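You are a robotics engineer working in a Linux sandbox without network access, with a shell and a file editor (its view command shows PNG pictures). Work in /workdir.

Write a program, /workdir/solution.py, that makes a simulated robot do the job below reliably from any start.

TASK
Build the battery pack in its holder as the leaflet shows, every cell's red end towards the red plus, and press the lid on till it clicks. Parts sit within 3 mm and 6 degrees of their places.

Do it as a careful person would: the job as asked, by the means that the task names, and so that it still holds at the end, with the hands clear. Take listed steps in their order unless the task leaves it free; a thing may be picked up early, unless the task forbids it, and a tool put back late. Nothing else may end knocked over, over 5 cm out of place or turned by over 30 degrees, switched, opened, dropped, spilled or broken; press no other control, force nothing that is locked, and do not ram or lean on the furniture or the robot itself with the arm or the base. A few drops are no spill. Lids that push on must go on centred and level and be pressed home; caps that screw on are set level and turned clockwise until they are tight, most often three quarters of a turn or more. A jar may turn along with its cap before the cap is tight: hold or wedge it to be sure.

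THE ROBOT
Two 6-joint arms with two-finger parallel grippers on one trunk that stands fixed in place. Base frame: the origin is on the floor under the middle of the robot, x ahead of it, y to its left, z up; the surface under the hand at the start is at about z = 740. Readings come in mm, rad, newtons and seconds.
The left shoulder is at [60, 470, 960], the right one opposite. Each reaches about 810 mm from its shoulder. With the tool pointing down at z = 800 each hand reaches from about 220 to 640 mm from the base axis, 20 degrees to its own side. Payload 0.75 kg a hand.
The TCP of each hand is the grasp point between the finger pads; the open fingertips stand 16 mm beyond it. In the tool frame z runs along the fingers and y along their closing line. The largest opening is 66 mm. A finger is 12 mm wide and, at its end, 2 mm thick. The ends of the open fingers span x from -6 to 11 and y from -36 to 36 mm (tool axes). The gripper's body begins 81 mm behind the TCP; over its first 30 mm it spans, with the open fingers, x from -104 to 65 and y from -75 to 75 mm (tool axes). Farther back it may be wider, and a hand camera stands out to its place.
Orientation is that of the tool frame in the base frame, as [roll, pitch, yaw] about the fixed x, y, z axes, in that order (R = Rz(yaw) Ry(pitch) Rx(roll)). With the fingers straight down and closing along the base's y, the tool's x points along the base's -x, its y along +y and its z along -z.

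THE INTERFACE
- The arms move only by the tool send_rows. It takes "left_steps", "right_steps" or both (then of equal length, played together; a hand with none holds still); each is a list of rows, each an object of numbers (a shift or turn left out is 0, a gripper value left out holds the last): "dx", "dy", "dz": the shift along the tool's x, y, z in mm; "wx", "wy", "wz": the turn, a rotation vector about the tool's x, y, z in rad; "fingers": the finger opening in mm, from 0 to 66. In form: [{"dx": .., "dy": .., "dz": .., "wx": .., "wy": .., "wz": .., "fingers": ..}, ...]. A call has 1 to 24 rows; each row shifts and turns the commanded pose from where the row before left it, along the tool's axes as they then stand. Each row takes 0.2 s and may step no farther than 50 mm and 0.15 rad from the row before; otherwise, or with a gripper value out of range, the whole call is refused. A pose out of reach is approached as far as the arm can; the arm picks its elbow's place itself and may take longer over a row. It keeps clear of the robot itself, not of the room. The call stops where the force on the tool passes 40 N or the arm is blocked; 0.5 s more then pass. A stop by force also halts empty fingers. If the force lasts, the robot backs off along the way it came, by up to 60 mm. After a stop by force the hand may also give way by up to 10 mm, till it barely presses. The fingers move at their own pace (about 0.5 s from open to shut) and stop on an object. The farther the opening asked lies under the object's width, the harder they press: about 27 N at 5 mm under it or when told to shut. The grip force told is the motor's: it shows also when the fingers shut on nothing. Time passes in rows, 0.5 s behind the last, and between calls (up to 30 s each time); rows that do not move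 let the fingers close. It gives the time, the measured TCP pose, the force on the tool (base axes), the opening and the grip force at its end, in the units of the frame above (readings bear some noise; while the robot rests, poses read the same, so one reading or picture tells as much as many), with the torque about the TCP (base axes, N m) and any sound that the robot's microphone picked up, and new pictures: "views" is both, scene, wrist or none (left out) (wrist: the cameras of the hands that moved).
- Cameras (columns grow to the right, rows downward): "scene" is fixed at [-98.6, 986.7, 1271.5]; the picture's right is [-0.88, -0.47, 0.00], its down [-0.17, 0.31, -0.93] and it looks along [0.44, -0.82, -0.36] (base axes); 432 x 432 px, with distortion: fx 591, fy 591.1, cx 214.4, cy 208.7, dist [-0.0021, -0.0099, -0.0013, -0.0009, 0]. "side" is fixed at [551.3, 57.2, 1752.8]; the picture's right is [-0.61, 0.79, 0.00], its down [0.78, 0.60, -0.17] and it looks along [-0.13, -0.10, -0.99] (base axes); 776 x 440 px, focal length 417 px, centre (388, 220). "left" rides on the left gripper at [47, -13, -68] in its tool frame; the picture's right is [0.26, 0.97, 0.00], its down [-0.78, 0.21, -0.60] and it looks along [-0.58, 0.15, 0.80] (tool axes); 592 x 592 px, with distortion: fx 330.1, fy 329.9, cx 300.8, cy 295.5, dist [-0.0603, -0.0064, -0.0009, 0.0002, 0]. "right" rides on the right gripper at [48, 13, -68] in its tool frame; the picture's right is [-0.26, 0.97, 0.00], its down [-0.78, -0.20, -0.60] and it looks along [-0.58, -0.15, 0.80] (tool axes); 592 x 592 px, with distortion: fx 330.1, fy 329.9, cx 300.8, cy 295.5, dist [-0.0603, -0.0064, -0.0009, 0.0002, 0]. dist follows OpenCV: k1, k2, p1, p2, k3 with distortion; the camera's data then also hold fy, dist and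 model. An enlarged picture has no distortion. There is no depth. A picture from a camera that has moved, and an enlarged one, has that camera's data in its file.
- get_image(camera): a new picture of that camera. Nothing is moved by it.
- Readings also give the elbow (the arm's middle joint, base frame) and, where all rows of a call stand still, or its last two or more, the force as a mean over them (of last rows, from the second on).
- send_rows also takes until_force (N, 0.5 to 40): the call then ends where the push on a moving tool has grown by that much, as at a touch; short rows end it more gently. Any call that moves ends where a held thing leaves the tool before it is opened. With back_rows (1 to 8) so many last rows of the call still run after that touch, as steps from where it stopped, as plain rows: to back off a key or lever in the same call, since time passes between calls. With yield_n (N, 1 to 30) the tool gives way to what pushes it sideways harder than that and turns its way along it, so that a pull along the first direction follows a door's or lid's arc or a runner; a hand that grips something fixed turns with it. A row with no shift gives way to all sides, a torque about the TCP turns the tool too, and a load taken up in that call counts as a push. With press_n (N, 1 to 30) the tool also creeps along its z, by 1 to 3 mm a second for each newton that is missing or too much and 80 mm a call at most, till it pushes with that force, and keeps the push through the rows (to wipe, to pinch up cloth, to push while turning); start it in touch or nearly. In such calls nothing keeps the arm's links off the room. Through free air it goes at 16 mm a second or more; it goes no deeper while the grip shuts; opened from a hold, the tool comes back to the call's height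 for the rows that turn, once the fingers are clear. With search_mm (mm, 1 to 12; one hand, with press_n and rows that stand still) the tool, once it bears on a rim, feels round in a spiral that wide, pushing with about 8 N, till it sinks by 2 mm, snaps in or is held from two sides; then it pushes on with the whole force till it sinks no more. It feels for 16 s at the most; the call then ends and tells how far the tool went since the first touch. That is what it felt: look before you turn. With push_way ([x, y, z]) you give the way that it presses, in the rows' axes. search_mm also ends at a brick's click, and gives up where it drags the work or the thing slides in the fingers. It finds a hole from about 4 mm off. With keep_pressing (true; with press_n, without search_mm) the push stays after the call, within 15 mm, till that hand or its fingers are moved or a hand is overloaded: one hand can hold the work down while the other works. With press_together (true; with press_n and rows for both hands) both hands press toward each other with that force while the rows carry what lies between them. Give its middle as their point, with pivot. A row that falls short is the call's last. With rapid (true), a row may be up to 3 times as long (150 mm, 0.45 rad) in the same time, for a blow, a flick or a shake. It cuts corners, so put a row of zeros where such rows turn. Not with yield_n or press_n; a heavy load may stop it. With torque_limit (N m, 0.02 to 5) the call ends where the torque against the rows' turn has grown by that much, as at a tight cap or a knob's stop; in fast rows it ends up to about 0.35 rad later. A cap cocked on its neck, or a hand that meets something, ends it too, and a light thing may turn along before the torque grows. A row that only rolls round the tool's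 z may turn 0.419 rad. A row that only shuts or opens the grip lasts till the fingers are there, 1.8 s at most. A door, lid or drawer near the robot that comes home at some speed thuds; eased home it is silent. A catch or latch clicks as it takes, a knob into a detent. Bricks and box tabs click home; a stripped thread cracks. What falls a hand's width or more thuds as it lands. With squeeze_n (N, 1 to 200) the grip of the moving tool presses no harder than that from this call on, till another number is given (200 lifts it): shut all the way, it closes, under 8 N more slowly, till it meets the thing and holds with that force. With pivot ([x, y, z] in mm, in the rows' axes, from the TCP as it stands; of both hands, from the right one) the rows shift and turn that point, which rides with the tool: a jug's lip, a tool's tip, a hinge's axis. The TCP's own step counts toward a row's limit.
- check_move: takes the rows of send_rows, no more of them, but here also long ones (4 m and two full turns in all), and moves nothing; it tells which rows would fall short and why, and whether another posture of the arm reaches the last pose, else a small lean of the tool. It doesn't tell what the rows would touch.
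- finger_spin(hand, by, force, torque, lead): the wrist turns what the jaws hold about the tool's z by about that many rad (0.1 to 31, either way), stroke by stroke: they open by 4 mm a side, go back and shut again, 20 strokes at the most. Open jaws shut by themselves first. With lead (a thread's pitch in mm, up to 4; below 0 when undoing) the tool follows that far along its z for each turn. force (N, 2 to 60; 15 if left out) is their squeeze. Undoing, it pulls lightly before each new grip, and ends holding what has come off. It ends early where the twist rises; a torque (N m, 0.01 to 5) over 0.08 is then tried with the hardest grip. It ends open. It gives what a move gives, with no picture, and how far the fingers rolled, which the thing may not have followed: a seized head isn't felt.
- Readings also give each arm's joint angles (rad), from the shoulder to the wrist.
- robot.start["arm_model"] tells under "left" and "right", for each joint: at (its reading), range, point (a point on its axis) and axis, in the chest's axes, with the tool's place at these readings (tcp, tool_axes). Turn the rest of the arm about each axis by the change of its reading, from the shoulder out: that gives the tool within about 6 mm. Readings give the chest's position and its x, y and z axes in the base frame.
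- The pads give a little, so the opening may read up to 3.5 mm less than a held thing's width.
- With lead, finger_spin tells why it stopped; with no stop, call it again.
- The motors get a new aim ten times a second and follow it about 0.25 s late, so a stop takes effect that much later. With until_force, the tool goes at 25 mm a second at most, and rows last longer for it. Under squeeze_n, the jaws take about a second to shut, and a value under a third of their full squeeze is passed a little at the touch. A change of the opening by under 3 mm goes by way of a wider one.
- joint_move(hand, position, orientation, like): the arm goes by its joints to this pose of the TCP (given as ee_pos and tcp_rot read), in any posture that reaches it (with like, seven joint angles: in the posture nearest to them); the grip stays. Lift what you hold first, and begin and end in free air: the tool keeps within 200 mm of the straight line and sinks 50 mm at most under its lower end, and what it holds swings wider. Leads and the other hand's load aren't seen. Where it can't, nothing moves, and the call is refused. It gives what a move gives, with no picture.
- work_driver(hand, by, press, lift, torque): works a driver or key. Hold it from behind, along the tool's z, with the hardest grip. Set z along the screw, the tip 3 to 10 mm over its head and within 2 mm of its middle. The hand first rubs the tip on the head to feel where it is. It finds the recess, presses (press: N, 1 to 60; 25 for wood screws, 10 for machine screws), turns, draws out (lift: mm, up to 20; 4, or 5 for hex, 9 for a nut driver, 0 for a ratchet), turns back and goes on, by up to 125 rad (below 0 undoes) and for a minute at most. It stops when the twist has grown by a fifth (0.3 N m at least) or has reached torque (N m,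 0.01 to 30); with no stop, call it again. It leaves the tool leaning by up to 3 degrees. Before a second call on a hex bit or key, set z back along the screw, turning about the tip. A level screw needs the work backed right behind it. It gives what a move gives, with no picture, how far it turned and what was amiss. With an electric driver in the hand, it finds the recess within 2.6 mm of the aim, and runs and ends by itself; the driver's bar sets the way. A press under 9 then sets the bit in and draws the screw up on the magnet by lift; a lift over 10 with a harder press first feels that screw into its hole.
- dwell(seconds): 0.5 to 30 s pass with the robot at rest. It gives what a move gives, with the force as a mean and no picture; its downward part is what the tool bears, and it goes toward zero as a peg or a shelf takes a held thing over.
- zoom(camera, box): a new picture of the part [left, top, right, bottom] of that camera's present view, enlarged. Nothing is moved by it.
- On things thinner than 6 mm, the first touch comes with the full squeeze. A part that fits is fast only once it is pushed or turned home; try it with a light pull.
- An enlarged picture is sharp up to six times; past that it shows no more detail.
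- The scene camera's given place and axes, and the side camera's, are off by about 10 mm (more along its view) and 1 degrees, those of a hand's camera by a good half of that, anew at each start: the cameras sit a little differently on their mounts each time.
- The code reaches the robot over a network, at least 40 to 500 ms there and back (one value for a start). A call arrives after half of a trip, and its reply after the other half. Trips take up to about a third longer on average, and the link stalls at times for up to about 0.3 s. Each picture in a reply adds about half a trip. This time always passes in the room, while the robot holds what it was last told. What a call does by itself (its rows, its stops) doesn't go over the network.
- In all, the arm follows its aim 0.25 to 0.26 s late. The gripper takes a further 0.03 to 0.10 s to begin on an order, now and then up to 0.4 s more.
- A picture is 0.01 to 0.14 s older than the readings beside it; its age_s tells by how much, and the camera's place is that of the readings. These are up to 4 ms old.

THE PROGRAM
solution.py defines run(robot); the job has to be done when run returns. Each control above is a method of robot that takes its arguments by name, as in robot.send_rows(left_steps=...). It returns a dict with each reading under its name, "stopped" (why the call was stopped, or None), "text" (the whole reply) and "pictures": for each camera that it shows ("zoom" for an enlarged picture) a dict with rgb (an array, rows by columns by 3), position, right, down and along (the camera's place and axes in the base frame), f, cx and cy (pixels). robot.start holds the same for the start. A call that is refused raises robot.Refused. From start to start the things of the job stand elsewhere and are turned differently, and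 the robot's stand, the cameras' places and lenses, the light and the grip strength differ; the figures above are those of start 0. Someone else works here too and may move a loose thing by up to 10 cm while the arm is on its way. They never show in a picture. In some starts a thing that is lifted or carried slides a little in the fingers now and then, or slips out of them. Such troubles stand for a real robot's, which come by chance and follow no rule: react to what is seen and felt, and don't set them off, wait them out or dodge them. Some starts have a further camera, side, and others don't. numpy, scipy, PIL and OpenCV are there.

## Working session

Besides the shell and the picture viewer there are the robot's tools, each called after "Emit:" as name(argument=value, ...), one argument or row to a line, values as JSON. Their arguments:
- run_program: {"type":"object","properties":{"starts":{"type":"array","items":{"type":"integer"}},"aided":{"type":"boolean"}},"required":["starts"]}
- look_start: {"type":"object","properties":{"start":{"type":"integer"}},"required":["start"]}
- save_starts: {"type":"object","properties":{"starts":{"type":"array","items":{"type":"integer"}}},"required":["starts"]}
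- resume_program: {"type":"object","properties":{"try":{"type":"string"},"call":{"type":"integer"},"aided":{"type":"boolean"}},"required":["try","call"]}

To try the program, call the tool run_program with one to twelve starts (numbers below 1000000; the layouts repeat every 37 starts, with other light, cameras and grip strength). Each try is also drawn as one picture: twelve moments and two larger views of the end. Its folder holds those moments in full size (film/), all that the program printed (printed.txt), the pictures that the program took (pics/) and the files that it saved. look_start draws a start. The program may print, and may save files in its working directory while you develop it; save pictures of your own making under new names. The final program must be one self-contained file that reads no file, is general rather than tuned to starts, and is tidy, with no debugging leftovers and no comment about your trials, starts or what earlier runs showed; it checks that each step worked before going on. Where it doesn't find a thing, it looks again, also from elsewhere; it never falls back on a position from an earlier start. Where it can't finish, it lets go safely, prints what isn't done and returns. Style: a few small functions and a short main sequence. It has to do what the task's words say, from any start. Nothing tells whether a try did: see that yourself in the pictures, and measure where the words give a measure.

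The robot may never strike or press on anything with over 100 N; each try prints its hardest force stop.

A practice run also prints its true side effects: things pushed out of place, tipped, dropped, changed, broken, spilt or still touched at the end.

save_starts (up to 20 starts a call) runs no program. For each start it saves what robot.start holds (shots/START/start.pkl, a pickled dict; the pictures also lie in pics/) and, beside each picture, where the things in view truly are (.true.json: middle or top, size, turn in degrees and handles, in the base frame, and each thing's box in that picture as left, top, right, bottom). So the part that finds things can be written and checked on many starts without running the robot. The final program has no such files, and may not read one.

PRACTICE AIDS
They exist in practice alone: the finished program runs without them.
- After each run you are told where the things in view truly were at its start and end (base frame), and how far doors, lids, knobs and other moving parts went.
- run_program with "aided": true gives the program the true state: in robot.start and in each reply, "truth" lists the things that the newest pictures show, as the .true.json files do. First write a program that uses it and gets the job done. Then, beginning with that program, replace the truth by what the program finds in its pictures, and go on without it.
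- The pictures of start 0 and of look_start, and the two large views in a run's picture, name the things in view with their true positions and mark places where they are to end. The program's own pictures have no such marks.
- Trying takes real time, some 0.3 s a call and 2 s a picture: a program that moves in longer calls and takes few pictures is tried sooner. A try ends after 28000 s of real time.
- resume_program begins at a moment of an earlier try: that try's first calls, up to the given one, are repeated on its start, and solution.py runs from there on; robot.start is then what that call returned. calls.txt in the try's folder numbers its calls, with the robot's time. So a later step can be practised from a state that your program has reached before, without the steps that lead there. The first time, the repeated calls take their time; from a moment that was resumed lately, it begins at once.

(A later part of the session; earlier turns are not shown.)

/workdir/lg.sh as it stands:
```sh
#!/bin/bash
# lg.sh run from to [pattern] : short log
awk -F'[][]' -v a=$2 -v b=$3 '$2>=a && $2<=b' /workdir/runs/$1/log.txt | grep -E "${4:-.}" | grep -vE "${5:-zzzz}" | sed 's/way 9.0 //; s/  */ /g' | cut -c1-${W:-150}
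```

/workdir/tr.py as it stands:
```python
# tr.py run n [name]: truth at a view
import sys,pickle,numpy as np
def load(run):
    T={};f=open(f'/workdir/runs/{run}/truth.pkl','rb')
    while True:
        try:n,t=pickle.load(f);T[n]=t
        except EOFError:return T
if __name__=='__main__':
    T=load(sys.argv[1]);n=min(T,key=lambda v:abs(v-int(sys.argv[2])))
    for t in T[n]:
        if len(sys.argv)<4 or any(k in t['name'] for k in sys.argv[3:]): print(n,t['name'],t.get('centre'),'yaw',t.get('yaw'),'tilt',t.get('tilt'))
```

```bash
cd /workdir; W=165 ./lg.sh 025_start89 99 240 "PLAN|shell|SETB|TEXT|LOST" "stops so|rest" | head -36; for n in 101 118 140 236; do python tr.py 025_start89 $n shell; done
```

```text
[99] shell True False (303.1 -24.3 740.5 | -0.1 -0.4 -86.5) 
[99] PLAN shell 2.13 right at (303.1 -24.3 740.5 | -0.1 -0.4 -86.5) grip (8.8 -11.1 20.1 | 0.0 21.0 0.0) direct True
[104] see shell 0.66/468 (301.9 -24.6 741.4 | -0.1 0.1 -86.5) [ 0.22 -1.24 0.91 0.03 0.51 0.01]
[113] grasp shell 24.2 (8.1 -11.1 21.2 | 0.0 20.8 0.0) was (8.1 -10.7 21.2 | -0.1 20.8 0.0)
[116] see shell 0.65/293 (301.2 -25.2 773.5 | -0.1 -0.2 -86.2) [ 1.39 0.08 0.5 0.22 -0.09 0.05]
[116] TRUE shell off [ 2.51 1.52 -0.24] rel [0. 0. 0.] tilt 0 mine 0.4 yaw -0.7
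[117] LOST shell (452.0 -54.7 776.5 | 0.1 0.3 -89.4)
[117] SETBACK the shell is not in the hand
[118] TEXT ['stopped in row 1 (right hand): the held thing left the tool; the commanded pose is now the measured one']
[121] NOT shell 0.32/415 (463.0 -55.1 751.9 | 3.5 2.4 -86.7) [-1.61 8.34 4.17 3.38 2.51 2.67]
[123] NOT shell 0.33/397 (462.4 -53.5 754.4 | 3.3 1.9 -87.0) [-3.15 7.81 6.66 3.2 1.99 2.33]
[128] NOT shell 0.37/439 (461.6 -54.1 754.0 | -1.2 0.2 -87.2) [-2.54 7. 6.28 -1.18 0.14 2.27]
[130] NOT shell 0.32/366 (463.1 -55.9 747.2 | 1.7 0.8 -87.3) [-0.87 8.47 -0.49 1.68 0.8 2.12]
[134] NOT shell 0.34/397 (462.5 -55.7 755.4 | 0.8 1.4 -87.0) [-1.11 7.89 7.65 0.75 1.39 2.46]
[134] LOST shell (454.6 -56.8 747.7 | 0.0 0.0 -89.4)
[136] NOT shell 0.21/34 way -1.0 (715.6 -64.1 740.0 | -0.0 0.1 2.5) 
[136] NOT shell 0.08/223 way -1.0 (644.5 -217.0 740.2 | 0.1 0.2 157.0) 
[136] NOT shell 0.04/177 way -0.8 (574.5 115.8 740.1 | -0.1 0.1 -103.9) 
[138] NOT shell 0.37/42 way 0.0 (365.5 178.4 740.0 | -0.8 -0.3 173.8) 
[138] NOT shell 0.19/136 way -1.0 (269.8 -214.2 740.0 | 0.0 -0.0 -89.3) 
[138] NOT shell 0.05/225 way -1.0 (111.0 -158.0 739.8 | 0.0 0.2 -102.3) 
[141] NOT shell 0.10/257 way -0.9 (414.0 193.1 740.3 | -0.1 0.1 -89.5) 
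[143] NOT shell 0.25/135 way -1.0 (413.5 191.0 740.9 | 0.9 0.0 -96.6) 
[143] NOT shell 0.06/248 way -1.0 (179.6 155.6 740.2 | 0.0 0.0 -48.9) 
[143] NOT shell 0.05/206 way -1.0 (148.4 412.2 739.9 | -0.0 0.0 70.0) 
[145] NOT shell 0.15/199 way -0.8 (777.5 165.9 740.1 | 0.1 0.1 -89.5) 
[145] NOT shell 0.12/198 way -0.9 (425.7 192.3 740.4 | -0.0 0.1 -89.7) 
[145] NOT shell 0.04/231 way -1.0 (616.0 359.1 740.0 | -0.0 -0.0 -169.3) 
[147] NOT shell 0.14/241 way -1.0 (653.5 -35.4 738.4 | -1.2 -0.0 -112.3) 
[147] NOT shell 0.12/174 way -0.8 (461.1 216.0 740.0 | -0.6 0.0 89.8) 
[147] NOT shell 0.09/236 way -0.9 (746.7 -34.4 739.6 | 0.0 0.1 2.1) 
[149] NOT shell 0.16/185 way -0.8 (428.0 189.2 740.2 | 0.2 0.0 83.0) 
[151] NOT shell 0.13/249 way -1.0 (125.0 336.8 740.0 | 0.0 -0.1 -89.3) 
[151] NOT shell 0.07/174 way -0.8 (421.4 232.4 740.3 | -0.0 -0.1 90.8) 
[151] NOT shell 0.06/235 way -1.0 (181.9 258.3 739.6 | -0.0 0.0 154.1) 
[153] NOT shell 0.16/263 way -0.8 (778.2 237.4 740.4 | 0.2 -0.0 -89.6) 
99 grey pack shell [307.0, -26.0, 746.0] yaw -87.0 tilt 0
116 grey pack shell [306.0, -26.0, 779.0] yaw -87.0 tilt 0
141 grey pack shell [444.0, -52.0, 760.0] yaw -88.0 tilt 0
237 grey pack shell [444.0, -52.0, 760.0] yaw -88.0 tilt 0
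```

```bash
cd /workdir && ls && wc -l src/* && cat mk.sh && cat src/a_math.py src/b_shapes.py
```

```text
a15.py
a16.py
a17.py
b1.py
b2.py
b3.py
b4.py
b5.py
b6.py
ba.pkl
ba.py
ba2.py
ba3.py
ba3x.py
ba4.py
c1.py
c10.py
c2.py
c3.py
c4.py
c5.py
c6.py
c7.py
c8.py
c9.py
cal1.py
cand.py
cmp.py
crop.py
dev.py
devlog.py
e1.py
e2.py
ex.py
feat.py
feat2.py
fr.py
geo.pkl
geo.py
gfit.py
hist.py
ins.py
ins2.py
ins3.py
kin.py
lay.pkl
lay.py
lay2.py
lays.py
lfit.py
lg.sh
m1.py
m2.py
m3.py
m4.py
m5.py
m6.py
mk.sh
mock.py
mock2.py
mont.py
old
orth.py
p1.py
p2.py
pics
plant.py
replay.py
rs.py
runs
s1.py
sec.py
shots
show.py
slide.py
solution.py
src
src_v1
src_v2
src_v3
src_v4
src_v5
src_v6
st.py
start0
sub.py
t.py
t10.py
t11.py
t12.py
t13.py
t14.py
t15.py
t16.py
t2.py
t3.py
t4.py
t5.py
t6.py
t7.py
t8.py
t9.py
tmp
top.py
tp2.py
tplan.py
tr.py
tri.py
tsim.py
z.py
   97 src/a_math.py
  154 src/b_shapes.py
  251 src/c_sight.py
  109 src/d_world.py
   78 src/e_kin.py
  191 src/f_arm.py
   64 src/f_world.py
  256 src/g_look.py
  100 src/h_plan.py
  323 src/i_hands.py
   32 src/j_main.py
 1655 total
#!/bin/bash
# mk.sh [devmain.py [upto [checkpoint]]] : dev build with that main; without argument the final build
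cd /workdir
if [ -n "$1" ]; then (cat src/*.py devlog.py; echo "UPTO = ${2:-99}; RESUME = '$3'"; cat $1) > solution.py; else cat src/*.py | grep -v '# dev$' > solution.py; fi
python -c "import ast;ast.parse(open('solution.py').read())"
"""Builds the battery pack: shell, plates, electronics, cells and lid.

The hand cameras match the known shapes of the parts against their pictures.
One Kalman filter holds where the parts are and how far the arms read wrong.
A planner chooses hand, grip and lean, and puts a part down on the way where
no single grip reaches both ends. Units are mm, rad and newtons.
"""
import collections
import functools
import itertools

import cv2
import numpy as np
from scipy.linalg import block_diag
from scipy.ndimage import maximum_filter1d
from scipy.spatial import ConvexHull
from scipy.spatial.transform import Rotation

TABLE = 740.0
DEG = np.pi / 180


class Trouble(Exception):
    """A step that could not be done."""


class Setback(Trouble):
    """A step that went wrong but can be begun again."""


# ---------------------------------------------------------------- poses

def spin(axis, angle):
    """Rotation matrices about the x, y or z axis (0, 1, 2)."""
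    i, j = (axis + 1) % 3, (axis + 2) % 3
    turn = np.zeros(np.shape(angle) + (3, 3))
    turn[..., axis, axis] = 1
    turn[..., i, i] = turn[..., j, j] = np.cos(angle)
    turn[..., j, i] = np.sin(angle)
    turn[..., i, j] = -np.sin(angle)
    return turn


def rigid(turn, place):
    frame = np.zeros(np.shape(turn)[:-2] + (4, 4))
    frame[..., :3, :3], frame[..., :3, 3], frame[..., 3, 3] = turn, place, 1
    return frame


def pose(x=0, y=0, z=0, yaw=0.0, pitch=0.0, roll=0.0):
    return rigid(spin(2, yaw) @ spin(1, pitch) @ spin(0, roll), (x, y, z))


def nudge(twist):
    """The pose of a shift and a rotation vector."""
    return rigid(Rotation.from_rotvec(twist[3:]).as_matrix(), twist[:3])


def between(start, end):
    """The shift and rotation vector from one pose to another, in the first one's axes."""
    step = inverse(start) @ end
    return np.r_[step[:3, 3], Rotation.from_matrix(step[:3, :3]).as_rotvec()]


def inverse(frame):
    back = frame[:3, :3].T
    return rigid(back, -back @ frame[:3, 3])


def carry(frame, points):
    """Points in the axes of a frame, or of each of many frames, given in the axes around it."""
    if frame.ndim == 2:
        return points @ frame[:3, :3].T.copy() + frame[:3, 3]
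    return points @ np.swapaxes(frame[..., :3, :3], -1, -2).copy() + frame[..., None, :3, 3]


def adjoint(frame):
    turn, out = frame[:3, :3], np.zeros((6, 6))
    out[:3, :3] = out[3:, 3:] = turn
    out[:3, 3:] = np.cross(frame[:3, 3], turn.T).T
    return out


def heading(frame):
    return np.arctan2(frame[1, 0], frame[0, 0])


def length(vectors):
    return np.linalg.norm(vectors, axis=-1)


def raised(frame, height):
    return pose(z=height) @ frame


DOWN = pose(pitch=np.pi)


# ---------------------------------------------------------------- shapes

def rectangle(x0, x1, y0, y1, z):
    return np.array([[x0, y0, z], [x1, y0, z], [x1, y1, z], [x0, y1, z]], float)


def block(x0, x1, y0, y1, z0, z1):
    return np.r_[rectangle(x0, x1, y0, y1, z0), rectangle(x0, x1, y0, y1, z1)]


def ring(x, y, z, radius, sides=12):
    angle = np.arange(sides) * 2 * np.pi / sides
    return np.c_[x + radius * np.cos(angle), y + radius * np.sin(angle), np.full(sides, z)]


def barrel(*rings):
    """Corners of a round body along x, from its (x, radius) pairs."""
    return np.concatenate([ring(0, 0, x, radius, 24)[:, [2, 0, 1]] for x, radius in rings])


def cross(x, y, z, arm, half):
    quarter = np.array([[arm, -half, 0], [arm, half, 0], [half, half, 0]])
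    return np.concatenate([quarter @ spin(2, k * np.pi / 2).T for k in range(4)]) + (x, y, z)


def sides(loop, keep=slice(None)):
    """The edges of a flat loop that runs anticlockwise as seen from outside."""
    normal = np.cross(loop, np.roll(loop, -1, 0)).sum(0)
    normals = np.broadcast_to(normal / length(normal), loop.shape)
    return np.stack([loop, np.roll(loop, -1, 0), normals], 1)[keep]


class Shape:
    """Convex solids, with the look that their outlines and edges have on the inside.

    A patch (length, width, height, look) is what stands out from above, and
    marks (points, look) tell one end from the other.
    """

    def __init__(self, solids, outlines=(), edges=(), patch=None, marks=None):
        self.solids, self.outlines, self.edges = solids, outlines, edges
        self.patch, self.marks = patch, marks
        self.faces = [np.unique(ConvexHull(s).equations.round(5), axis=0) for s in solids]
        self.low, self.high = np.concatenate(solids).min(0), np.concatenate(solids).max(0)
        self.corners = block(*np.c_[self.low, self.high].ravel())


PITCH, LANE, RADIUS = 69.3, 22.28, 9.1
BASE, FLOOR, RIB, WALL = 8.0, 2.5, 11.6, 12.5
LID_TOP, BAR_TOP = 17.3, 27.4
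TIP = np.array([3.3, 0, 16])
RISES = (0, 2, 4, 7, 10, 14, 19, 26, 35, 45, 55)
FINGER_POINTS = 4 * len(RISES)
ALONG, ACROSS = [0, 2], [1, 3]


def holder_shape():
    rims = [(-108, 108, -53.5, -47.9), (-108, 25.5, 47.9, 53.5), (67, 108, 47.9, 53.5),
            (-116.2, -110.6, -48, 48), (110.6, 116.2, -48, 48)]
    edges = [(sides(rectangle(-132, 132, -62.6, 62.6, BASE), ALONG), "blue"),
             (sides(rectangle(-140.3, 140.3, -54, 54, BASE), ACROSS), "blue"),
             (sides(cross(128.25, 0, BASE + .6, 8.1, 2.1)), "red"),
             (sides(rectangle(-130.35, -126.15, -8.1, 8.1, BASE + .6)), "dark")]
    edges += [(sides(ring(x, y, BASE + 1.6, 3.55)), "blue") for x in (-129.3, 129.3) for y in (-50, 50)]
    edges += [(sides(rectangle(*rim, BASE + 6.1), ALONG if k < 3 else ACROSS), "light")
              for k, rim in enumerate(rims)]
    solids = [block(-140.3, 140.3, -62.6, 62.6, 0, BASE)] + [block(*rim, BASE, BASE + 6.1) for rim in rims]
    return Shape(solids, [], edges, (280, 125, BASE, "beige"), (ring(128.25, 0, BASE, 1), "red"))


def shell_shape():
    ribs = [(x - 31.7, x + 31.7, y - .6, y + .6, RIB) for x in (-PITCH, 0, PITCH) for y in (-LANE, 0)]
    walls = [(-105, 105, *y, WALL) for y in ((-44.9, -43.7), (21.5, 23.15), (43.7, 44.9))]
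    ends = [(x - .4, x + .4, -44, 44, WALL) for x in (-106.8, 106.8)]
    stops = [(x - .6, x + .6, 24, 43, 10.5) for x in (-97.5, 17.2, 29.1, 63.45, 76.3, 100.6)]
    clamps = [(x - 4.1, x + 4.1, *y, 10.5) for x in (-88.7, 8.2) for y in ((24, 31), (35.9, 43))]
    cheeks = [(78, 99, *y, 10.5) for y in ((24, 26.8), (39.9, 43))]
    pluses = [(24.15 + x, y, FLOOR + .1) for x in (-PITCH, 0, PITCH) for y in LANE * np.arange(-1.5, 1)]
    edges = [(sides(rectangle(*top), keep), "light")
             for tops, keep in ((ribs + walls, ALONG), (stops + clamps, ACROSS),
                                (clamps[::2] + cheeks[:1], [2]), (clamps[1::2] + cheeks[1:], [0]))
             for top in tops]
    edges += [(sides(cross(*plus, 4.1, 1.1)), "red") for plus in pluses]
    solids = [block(-107.4, 107.4, -45.5, 45.5, 0, FLOOR), block(26.5, 65, 45.5, 52.5, 0, 5)]
    for x0, x1, y0, y1, z in ribs + walls + ends + stops + clamps + cheeks:
        solids.append(np.r_[rectangle(x0, x1, y0, y1, z),
                            block(x0 - .7, x1 + .7, y0 - .7, y1 + .7, FLOOR, z - 1.5)])
    outline = np.r_[block(-107.6, 107.6, -45.7, 45.7, 0, WALL - 2), rectangle(-107.1, 107.1, -44.9, 44.9, WALL)]
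    return Shape(solids, [(outline, "dark")], edges, (215, 91, 8, "dark"), (np.array(pluses), "red"))


def plate_shape():
    edges = [(sides(rectangle(-28, 28, -1, 1, 9), ALONG), "light"),
             (sides(rectangle(28, 31, -1.5, 1.5, 9), [0, 1, 2]), "light"),
             (sides(rectangle(-31, -28, -1.5, 1.5, 9), [0, 2, 3]), "light")]
    return Shape([block(-31, 31, -1, 1, -9, 9)], [], edges, (62, 2, 9, "light"))


def brick_shape(long, wide, high, look):
    body = block(-long / 2, long / 2, -wide / 2, wide / 2, -high / 2, high / 2)
    return Shape([body], [], [(sides(body[4:]), look)], (long, wide, high / 2, look))


def connector_shape():
    body = block(-15.1, 15.1, -9.1, 9.1, -9, 9)
    pins = [(sides(rectangle(x - .85, x + .85, -9, 9, 9.05), ACROSS), "gold") for x in 3.6 * np.arange(-3, 4)]
    return Shape([body], [(body, "blue")], pins, (32, 20, 2, "blue"))


def cell_shape():
    green = barrel((-32.5, RADIUS - .7), (-31.7, RADIUS), (20.6, RADIUS))
    red = barrel((20.6, RADIUS), (31.7, RADIUS), (32.5, RADIUS - .7))
    cap = np.array([[x, y, 8] for x in (24, 26, 28) for y in (-4, 0, 4)])
    return Shape([barrel((-32.4, RADIUS - .1), (32.4, RADIUS - .1))], [(green, "green"), (red, "red")],
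                 [], (65, 18, 0, "vivid"), (cap, "red"))


def lid_shape():
    body, bar = block(-110.5, 110.5, -47.8, 47.8, 0, LID_TOP), block(-69.4, 69.4, -6.9, 6.9, LID_TOP, BAR_TOP)
    label = np.array([[x, y, LID_TOP] for x in range(-75, 75, 2) for y in range(-38, -17, 3)])
    return Shape([body, bar], [(body, "dark")], [(sides(bar[4:]), "light")],
                 (222, 98, 9, "dark"), (label, "light"))


def finger_section(side, opening, rise):
    """The corners of a finger so far above its tip."""
    return np.array([[x, side * (opening / 2 + y), TIP[2] - rise] for x in (-1.7 - .35 * rise, 8.5 + .2 * rise)
                     for y in (.096 * rise, 1.77 + .443 * rise)])


@functools.cache
def hand_shape(opening):
    wedges, roots = [], []
    for side in (1, -1):
        wedges.append(np.r_[finger_section(side, opening, 0), finger_section(side, opening, 55)])
        back = [[x, side * (opening / 2 + y), z] for x, z, out in ((-26, -80, 40), (28, -80, 40), (27, -45, 28))
                for y in (5.5, out)]
        roots.append(np.r_[wedges[-1][4:], back])
    return Shape(wedges + roots, [(wedge, "dark") for wedge in wedges])


def hand_points(opening):
    """Points on the fingers, the cameras and the rail, which must stay clear of things."""
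    fingers = [finger_section(side, opening, rise)[1::2] for side in (1, -1) for rise in RISES]
    body = [(x, y, z) for x, z, half in ((-104, -94, 22), (-80, -88, 22), (65, -56, 30), (45, -56, 30),
                                         (70, -85, 30), (-25, -81, 75), (30, -81, 75), (-45, -200, 45), (45, -200, 45))
            for y in np.linspace(-half, half, 5)]
    return np.concatenate(fingers + [body])


SHAPES = {"holder": holder_shape(), "shell": shell_shape(), "plate": plate_shape(),
          "board": brick_shape(110, 3, 18, "green"), "connector": connector_shape(),
          "cutout": brick_shape(20.35, 10.35, 17, "white"), "cell": cell_shape(), "lid": lid_shape()}
```

```bash
cd /workdir && cat src/c_sight.py src/d_world.py
```

```text
# ---------------------------------------------------------------- pictures

BLOOM = .5


class Picture:
    """A hand camera's picture with its lens; points are in the camera's own axes."""

    def __init__(self, data):
        self.rgb = cv2.GaussianBlur(data["rgb"].astype("f4"), (0, 0), .6)
        self.focal = np.array([data["f"], data.get("fy", data["f"])])
        self.centre = np.array([data["cx"], data["cy"]])
        self.lens = data.get("dist", np.zeros(5))
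        self.size = np.array(self.rgb.shape[1::-1])

    def pixels(self, points):
        x, y = np.moveaxis(points[..., :2] / np.maximum(points[..., 2:], 1), -1, 0)
        k1, k2, p1, p2, k3 = self.lens
        r2 = np.minimum(x * x + y * y, 2.2)
        gain = 1 + r2 * (k1 + r2 * (k2 + r2 * k3))
        bent = np.stack([x * gain + 2 * p1 * x * y + p2 * (r2 + 2 * x * x),
                         y * gain + 2 * p2 * x * y + p1 * (r2 + 2 * y * y)], -1)
        return self.centre + self.focal * bent

    def shows(self, pixels, border=4):
        return ((pixels > border) & (pixels < self.size - border)).all(-1)

    def colours(self, pixels):
        flat = pixels.reshape(len(pixels), -1, 2).astype("f4")
        found = cv2.remap(self.rgb, flat, None, cv2.INTER_LINEAR, borderMode=cv2.BORDER_REPLICATE)
        return found.reshape(pixels.shape[:-1] + (3,))


def quality(rgb, look, at_edge=False):
    """How much a colour has of a look; a step of 1 is a plain edge. Tints bleed into the dark beside an edge."""
    total = rgb.sum(-1) + 40
    red, green, blue = np.moveaxis(rgb, -1, 0) / (280 if at_edge and look in ("red", "green") else total)
    if look in ("light", "dark"):
        return np.log(total) * (5 if look == "light" else -5)
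    if look == "beige":
        return 14 * (blue - red) - 5 * np.log(.8 * np.median(total) / total).clip(0)
    if look == "vivid":
        return 14 * np.maximum(green - red, red - green - .25).clip(-.03, .15)
    if look == "white":
        return 5 * np.log(rgb[..., 2] + 15)
    if look == "green":
        return 15 * (green - red).clip(.01)
    return 15 * {"red": red - green, "blue": blue - red, "gold": red - blue}[look]


def visible_edges(shape, place):
    """(start, end, look) of the edges that face a camera; the inside is to their left."""
    eye = inverse(place)[:3, 3]
    for edges, look in shape.edges:
        towards = eye - edges[:, 0]
        for start, end, _ in edges[(towards * edges[:, 2]).sum(1) > .12 * length(towards)]:
            yield start, end, look
    for corners, look in shape.outlines:
        seen = carry(place, corners)
        if seen[:, 2].min() > 5:
            hull = corners[ConvexHull(seen[:, :2] / seen[:, 2:]).vertices[::-1]]
            for start, end in zip(hull, np.roll(hull, -1, 0)):
                yield start, end, look


def hidden(points, shape, place, margin):
    """Which points, given in camera axes, lie behind a shape."""
    back = inverse(place)
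    eye, rays = back[:3, 3], points @ back[:3, :3].T
    behind = np.zeros(len(points), bool)
    for faces in shape.faces:
        slope = rays @ faces[:, :3].T + 1e-9
        meet = (margin - faces[:, 3] - faces[:, :3] @ eye) / slope
        enter = np.where(slope < 0, meet, 0).max(1)
        behind |= enter < np.where(slope > 0, meet, 1).min(1).clip(None, 1)
    return behind


class Strokes:
    """Short pieces of a shape's edges, with the colour steps found across each of them.

    The few pieces at the ends of a long part are worth more than those of its sides.
    """

    def __init__(self, picture, shape, place, covers, spread):
        pieces, looks = [np.zeros((0, 2, 3))], []
        step = max(5.0, length(place[:3, 3]) / 30)
        for start, end, look in visible_edges(shape, place):
            stops = np.linspace(start, end, int(length(end - start) / step) + 2)
            pieces.append(np.stack([stops[:-1], stops[1:]], 1))
            looks += [look] * (len(stops) - 1)
        pieces = np.concatenate(pieces)
        seen = carry(place, pieces)
        ends = picture.pixels(seen)
        keep = picture.shows(ends).all(1) & (length(ends[:, 1] - ends[:, 0]) > 1.5)
        keep &= ~hidden(seen.mean(1), shape, place, -.3)
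        for other, other_place, margin in covers:
            keep &= ~hidden(seen.reshape(-1, 3), other, other_place, margin).reshape(-1, 2).any(1)
        self.points, self.looks, ends = pieces[keep].mean(1), np.array(looks)[keep], ends[keep]
        self.span = ends[:, 1] - ends[:, 0]
        self.size = length(self.span).clip(None, 12) / 12
        run = abs(pieces[keep, 1] - pieces[keep, 0])
        crosswise = run[:, 0] < .5 * length(run)
        scarcity = self.size[~crosswise].sum() / (2 * self.size[crosswise].sum() + 1e-9)
        self.worth = self.size * np.where(crosswise, np.clip(scarcity, 1, 4), 1)
        self.inward = self.span[:, ::-1] * (1, -1) / length(self.span)[:, None]
        self.middle = picture.pixels(carry(place, self.points))
        moved = [picture.pixels(carry(place @ nudge(twist), self.points)) for twist in 1e-5 * np.eye(6)]
        self.slopes = np.c_[((moved - self.middle) * self.inward).sum(-1).T / 1e-5, np.ones(len(self.points))]
        if len(self.points):
            doubt = np.sqrt(((self.slopes @ spread) * self.slopes).sum(1))
            self.find_steps(picture, np.clip(2.5 * np.quantile(doubt, .9) + 3, 4, 30))

    def find_steps(self, picture, reach, count=5):
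        offsets = np.arange(-int(reach) - 2, int(reach) + 2.1, .5)
        line = self.middle[:, None] + np.linspace(-.35, .35, 5)[:, None] * self.span[:, None]
        grid = line[:, :, None] + offsets[:, None] * self.inward[:, None, None]
        profile = picture.colours(grid).mean(1)
        slope = length(np.gradient(profile, axis=1))
        before, here, after = slope[:, 2:-4], slope[:, 3:-3], slope[:, 4:-2]
        peak = (here > before) & (here >= after)
        where = offsets[3:-3] + .25 * (after - before) / np.maximum(2 * here - before - after, 1e-6)
        inner, outer = profile[:, 6:], profile[:, :-6]
        step = .3 * np.tanh(10 * length(inner - outer) / (length(inner + outer) + 40))
        for look in set(self.looks):
            rows = self.looks == look
            wanted = np.tanh(quality(inner[rows], look, True) - quality(outer[rows], look, True))
            step[rows] = np.maximum(step[rows], wanted)
        power = step * peak
        best = np.argsort(-power, axis=1)[:, :count]
        self.steps, self.power = (np.take_along_axis(a, best, 1) for a in (where * peak, power))

    def pull(self, shifts, blur):
        """Where each stroke is drawn to, and how hard, when it stands at these shifts."""
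        draw = self.power * np.exp(-.5 * ((self.steps - shifts[..., None]) / blur) ** 2) + 1e-9
        sharp = draw ** 2
        return (sharp * self.steps).sum(-1) / sharp.sum(-1), draw.max(-1)

    def settle(self, centre, spread, tries):
        """The twist that lays the strokes on colour steps best, from many beginnings."""
        root = np.linalg.cholesky(spread + 1e-12 * np.eye(7))
        slopes, base = self.slopes @ root, self.slopes @ centre
        guess = np.random.default_rng(0).normal(size=(tries, 7)) * (np.arange(tries) > 0)[:, None]
        shifts = (base + guess @ slopes.T) * (tries > 1)
        for blur in (3, 2.2, 1.6, 1.2, 1, .8, .8) if tries > 1 else (1, .8, .8):
            target, draw = self.pull(shifts, blur)
            weighted = (draw * self.worth / blur ** 2)[..., None] * slopes
            system = np.eye(7) + weighted.transpose(0, 2, 1) @ slopes
            guess = np.linalg.solve(system, weighted.transpose(0, 2, 1) @ (target - base)[..., None])[..., 0]
            shifts = base + guess @ slopes.T
        score = self.pull(shifts, .8)[1] @ self.worth - .15 * (guess ** 2).sum(1)
        return centre + root @ guess[score.argmax()]


class Sighting:
    """A shape matched to a picture: its place in camera axes, and how well it is known.

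    Beside the six numbers of the place, a seventh lets all edges lie a little inward or outward.
    """

    def __init__(self, picture, shape, place, spread, covers):
        spread = block_diag(spread, BLOOM ** 2)
        expected, window, self.support, self.amount = place, spread, 0.0, 0.0
        for tries in (120, 1, 1):
            self.place = place
            strokes = Strokes(picture, shape, place, covers, window)
            if strokes.size.sum() < 1.5:
                return
            twist = strokes.settle(np.r_[between(place, expected), 0], spread, tries)
            place, window = place @ nudge(twist[:6]), 0 * spread
        target, draw = strokes.pull(strokes.slopes @ twist, .8)
        self.amount = strokes.size.sum()
        self.support = draw @ strokes.worth / strokes.worth.sum()
        weighted = (draw * strokes.size / .8 ** 2)[:, None] * strokes.slopes
        firmness, drive = weighted.T @ strokes.slopes, weighted.T @ target
        shared = firmness[:6, 6] / (firmness[6, 6] + BLOOM ** -2)
        self.firmness, self.drive = firmness[:6, :6] - np.outer(shared, firmness[6, :6]), drive[:6] - shared * drive[6]
        self.strokes, self.twist = strokes, twist


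def right_way_round(picture, shape, place):
    """From -1 to 1: whether a shape's marks show where they should, not at the other end."""
    points, look = shape.marks
    here, there = (picture.pixels(carry(place, points * flip)) for flip in ((1, 1, 1), (-1, -1, 1)))
    both = picture.shows(here) & picture.shows(there)
    if both.any():
        ours, theirs = (quality(picture.colours(p[None, both]), look).mean() for p in (here, there))
        return np.tanh(2 * (ours - max(theirs, 1.5 if look == "red" else -np.inf)))
    for pixels, hint in ((here, .2), (there, -.2)):
        if look == "red" and picture.shows(pixels).all():
            return hint * np.sign(quality(picture.colours(pixels[None]), look).mean() - 1.5)
    return 0.0


def right_colours(picture, kind, place):
    """Whether a thin part has its own colour on top, and the brown of stand or table on both sides."""
    lines = np.array([[(x, y, 9) for x in np.linspace(-25, 25, 15)] for y in (0, -14, 14)])
    colours = np.median(picture.colours(picture.pixels(carry(place, lines))), 1)
    return (quality(colours[0], "green") > 1) == (kind == "board") and quality(colours[1:], "gold").min() > .35


def plan_view(picture, camera, centre, reach, grain, covers):
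    """A level square around a point as seen from above, and where it is really in view."""
    steps = np.arange(-int(reach / grain), int(reach / grain) + 1) * grain
    x, y = np.meshgrid(steps, steps)
    points = carry(inverse(camera), np.stack([x, y, 0 * x], -1) + centre)
    pixels = picture.pixels(points)
    coarse = points[::4, ::4]
    covered = np.zeros(coarse.shape[:2], bool)
    for shape, place, margin in covers:
        covered |= hidden(coarse.reshape(-1, 3), shape, place, margin).reshape(covered.shape)
    free = cv2.resize((~covered).astype("u1"), x.shape, interpolation=cv2.INTER_NEAREST) > 0
    return picture.colours(pixels), free & picture.shows(pixels) & (points[..., 2] > 30)


def patches(picture, camera, patch, centre, reach, covers, count):
    """Level poses, the best first, where a rectangle of this look stands out near a point."""
    long, wide, height, look = patch
    grain = max(1, wide / 30)
    rgb, free = plan_view(picture, camera, np.add(centre, (0, 0, height)), reach + long / 2, grain, covers)
    if free.sum() < 2 * long * wide / grain ** 2:
        return []
    values = np.zeros(free.shape, "f4")
    values[free] = quality(rgb[free], look)
    values[free] -= np.median(values[free])
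    third, width, strip = (2 * int(v / grain / 2) + 1 for v in (long / 3, wide, max(3, wide / 4)))
    aside, beyond = (width + strip) // 2 + 1, (3 * third + strip) // 2 + 2
    middle, hits = (len(free) - 1) / 2, []
    for yaw in np.linspace(0, np.pi, int(np.pi * long / max(4.5, wide / 2)), endpoint=False):
        turn = cv2.getRotationMatrix2D((middle, middle), yaw / DEG, 1)
        turned = cv2.warpAffine(values, turn, free.shape)
        inside, flank, end = (cv2.blur(turned, size) for size in ((third, width), (third, strip), (strip, width)))
        flanks = np.roll(flank, aside, 0), np.roll(flank, -aside, 0)
        inside -= .25 * (flanks[0] + flanks[1]) + .5 * np.maximum(*flanks)
        score = np.minimum(inside, np.minimum(np.roll(inside, third, 1), np.roll(inside, -third, 1)))
        end -= .5 * (np.roll(flank, aside, 0) + np.roll(flank, -aside, 0))
        score += .3 * inside - .3 * np.maximum(np.roll(end, beyond, 1), np.roll(end, -beyond, 1)).clip(0)
        for _ in range(count):
            _, best, _, (column, row) = cv2.minMaxLoc(score)
            cv2.rectangle(score, (column - 2 * third, row - aside), (column + 2 * third, row + aside), -9, -1)
            shift = spin(2, yaw) @ ((column - middle) * grain, (row - middle) * grain, 0)
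            if best > .3 and length(shift) < reach:
                hits.append((best, pose(*(centre + shift), yaw)))
    kept = []
    for _, hit in sorted(hits, key=lambda hit: -hit[0]):
        apart = [abs(carry(inverse(other), hit[:3, 3])[:2]) / (long, max(wide, 12)) for other in kept]
        if len(kept) < count and all(gap.max() > .6 for gap in apart):
            kept.append(hit)
    return kept


# ---------------------------------------------------------------- the filter

def spread_of(x, y, z, roll, pitch, yaw):
    """A covariance from deviations in mm and degrees."""
    return np.diag([x, y, z, roll * DEG, pitch * DEG, yaw * DEG]) ** 2


SHAPE_DOUBT = spread_of(.15, .15, .15, .08, .08, .08)


class Filter:
    """A Kalman filter over the small errors of all frames, six numbers for each."""

    def __init__(self):
        self.frames, self.spread = [], np.zeros((0, 0))

    def add(self, frame):
        self.frames.append(frame)
        self.spread = np.pad(self.spread, (0, 6))
        return slice(len(self.spread) - 6, len(self.spread))

    def link(self, camera, thing):
        """How the errors move a thing, in its own axes, as a camera sees it."""
        return adjoint(inverse(thing.place())) @ (thing.motion() - camera.motion())

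    def doubt(self, camera, thing):
        link = self.link(camera, thing)
        return link @ self.spread @ link.T

    def weigh(self, change, spread, camera, thing, sighting):
        """A change of the errors and their spread, with one more sighting weighed in."""
        soften = np.linalg.inv(np.eye(6) + sighting.firmness @ SHAPE_DOUBT)
        link = self.link(camera, thing)
        miss = between(sighting.place, inverse(camera.place()) @ thing.place()) + link @ change
        shared = spread @ link.T
        gain = shared @ np.linalg.inv(np.eye(6) + soften @ sighting.firmness @ link @ shared) @ soften
        spread = spread - gain @ sighting.firmness @ shared.T
        return change + gain @ (sighting.drive - sighting.firmness @ miss), (spread + spread.T) / 2

    def adjust(self, change):
        for frame in self.frames:
            frame.adjust(change[frame.slot])

    def learn(self, camera, thing, sighting):
        done = np.zeros(len(self.spread))
        for _ in range(3):
            change, spread = self.weigh(-done, self.spread, camera, thing, sighting)
            self.adjust(change)
            done += change
        self.spread = spread


class Frame:
    """A pose that rides on another frame, or on the ground where it has no parent."""

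    def __init__(self, errors, parent=None, local=None, spread=0.0):
        self.errors, self.slot = errors, errors.add(self)
        self.put(parent, local, spread)

    def put(self, parent, local, spread):
        self.parent = parent
        self.local = self.first = np.eye(4) if local is None else local
        self.errors.spread[self.slot] = self.errors.spread[:, self.slot] = 0
        self.loosen(spread)

    def loosen(self, spread):
        self.errors.spread[self.slot, self.slot] += spread

    def fade(self, keep, spread):
        """Forgets all but a share of an error that wanders about zero."""
        self.local = nudge(keep * between(np.eye(4), self.local))
        self.errors.spread[self.slot] *= keep
        self.errors.spread[:, self.slot] *= keep
        self.loosen((1 - keep ** 2) * spread)

    def adjust(self, twist):
        self.local = self.local @ nudge(twist)

    def strayed(self):
        """All that has been learned of its error."""
        return between(self.first, self.local)

    def place(self):
        return self.parent.place() @ self.local if self.parent else self.local

    def motion(self):
        """The twist, in base axes, that each error of the filter gives this frame."""
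        motion = self.parent.motion() if self.parent else np.zeros((6, len(self.errors.spread)))
        motion[:, self.slot] = adjoint(self.place())
        return motion


class Thing(Frame):
    def __init__(self, errors, kind):
        super().__init__(errors)
        self.kind, self.shape, self.seat = kind, SHAPES[kind], None
        self.known = self.lost = self.seated = False

    def lose(self):
        """Keeps no more than the place where the thing was last."""
        log("LOST", self.kind, fmt(self.place()))  # dev
        self.put(None, self.place(), 0)
        self.known, self.lost, self.seated = False, True, False

    def distance(self, points):
        """How far points are from the thing, as seen from above."""
        local = carry(inverse(self.place()), points)
        return length((local - local.clip(self.shape.low, self.shape.high))[..., :2])
```

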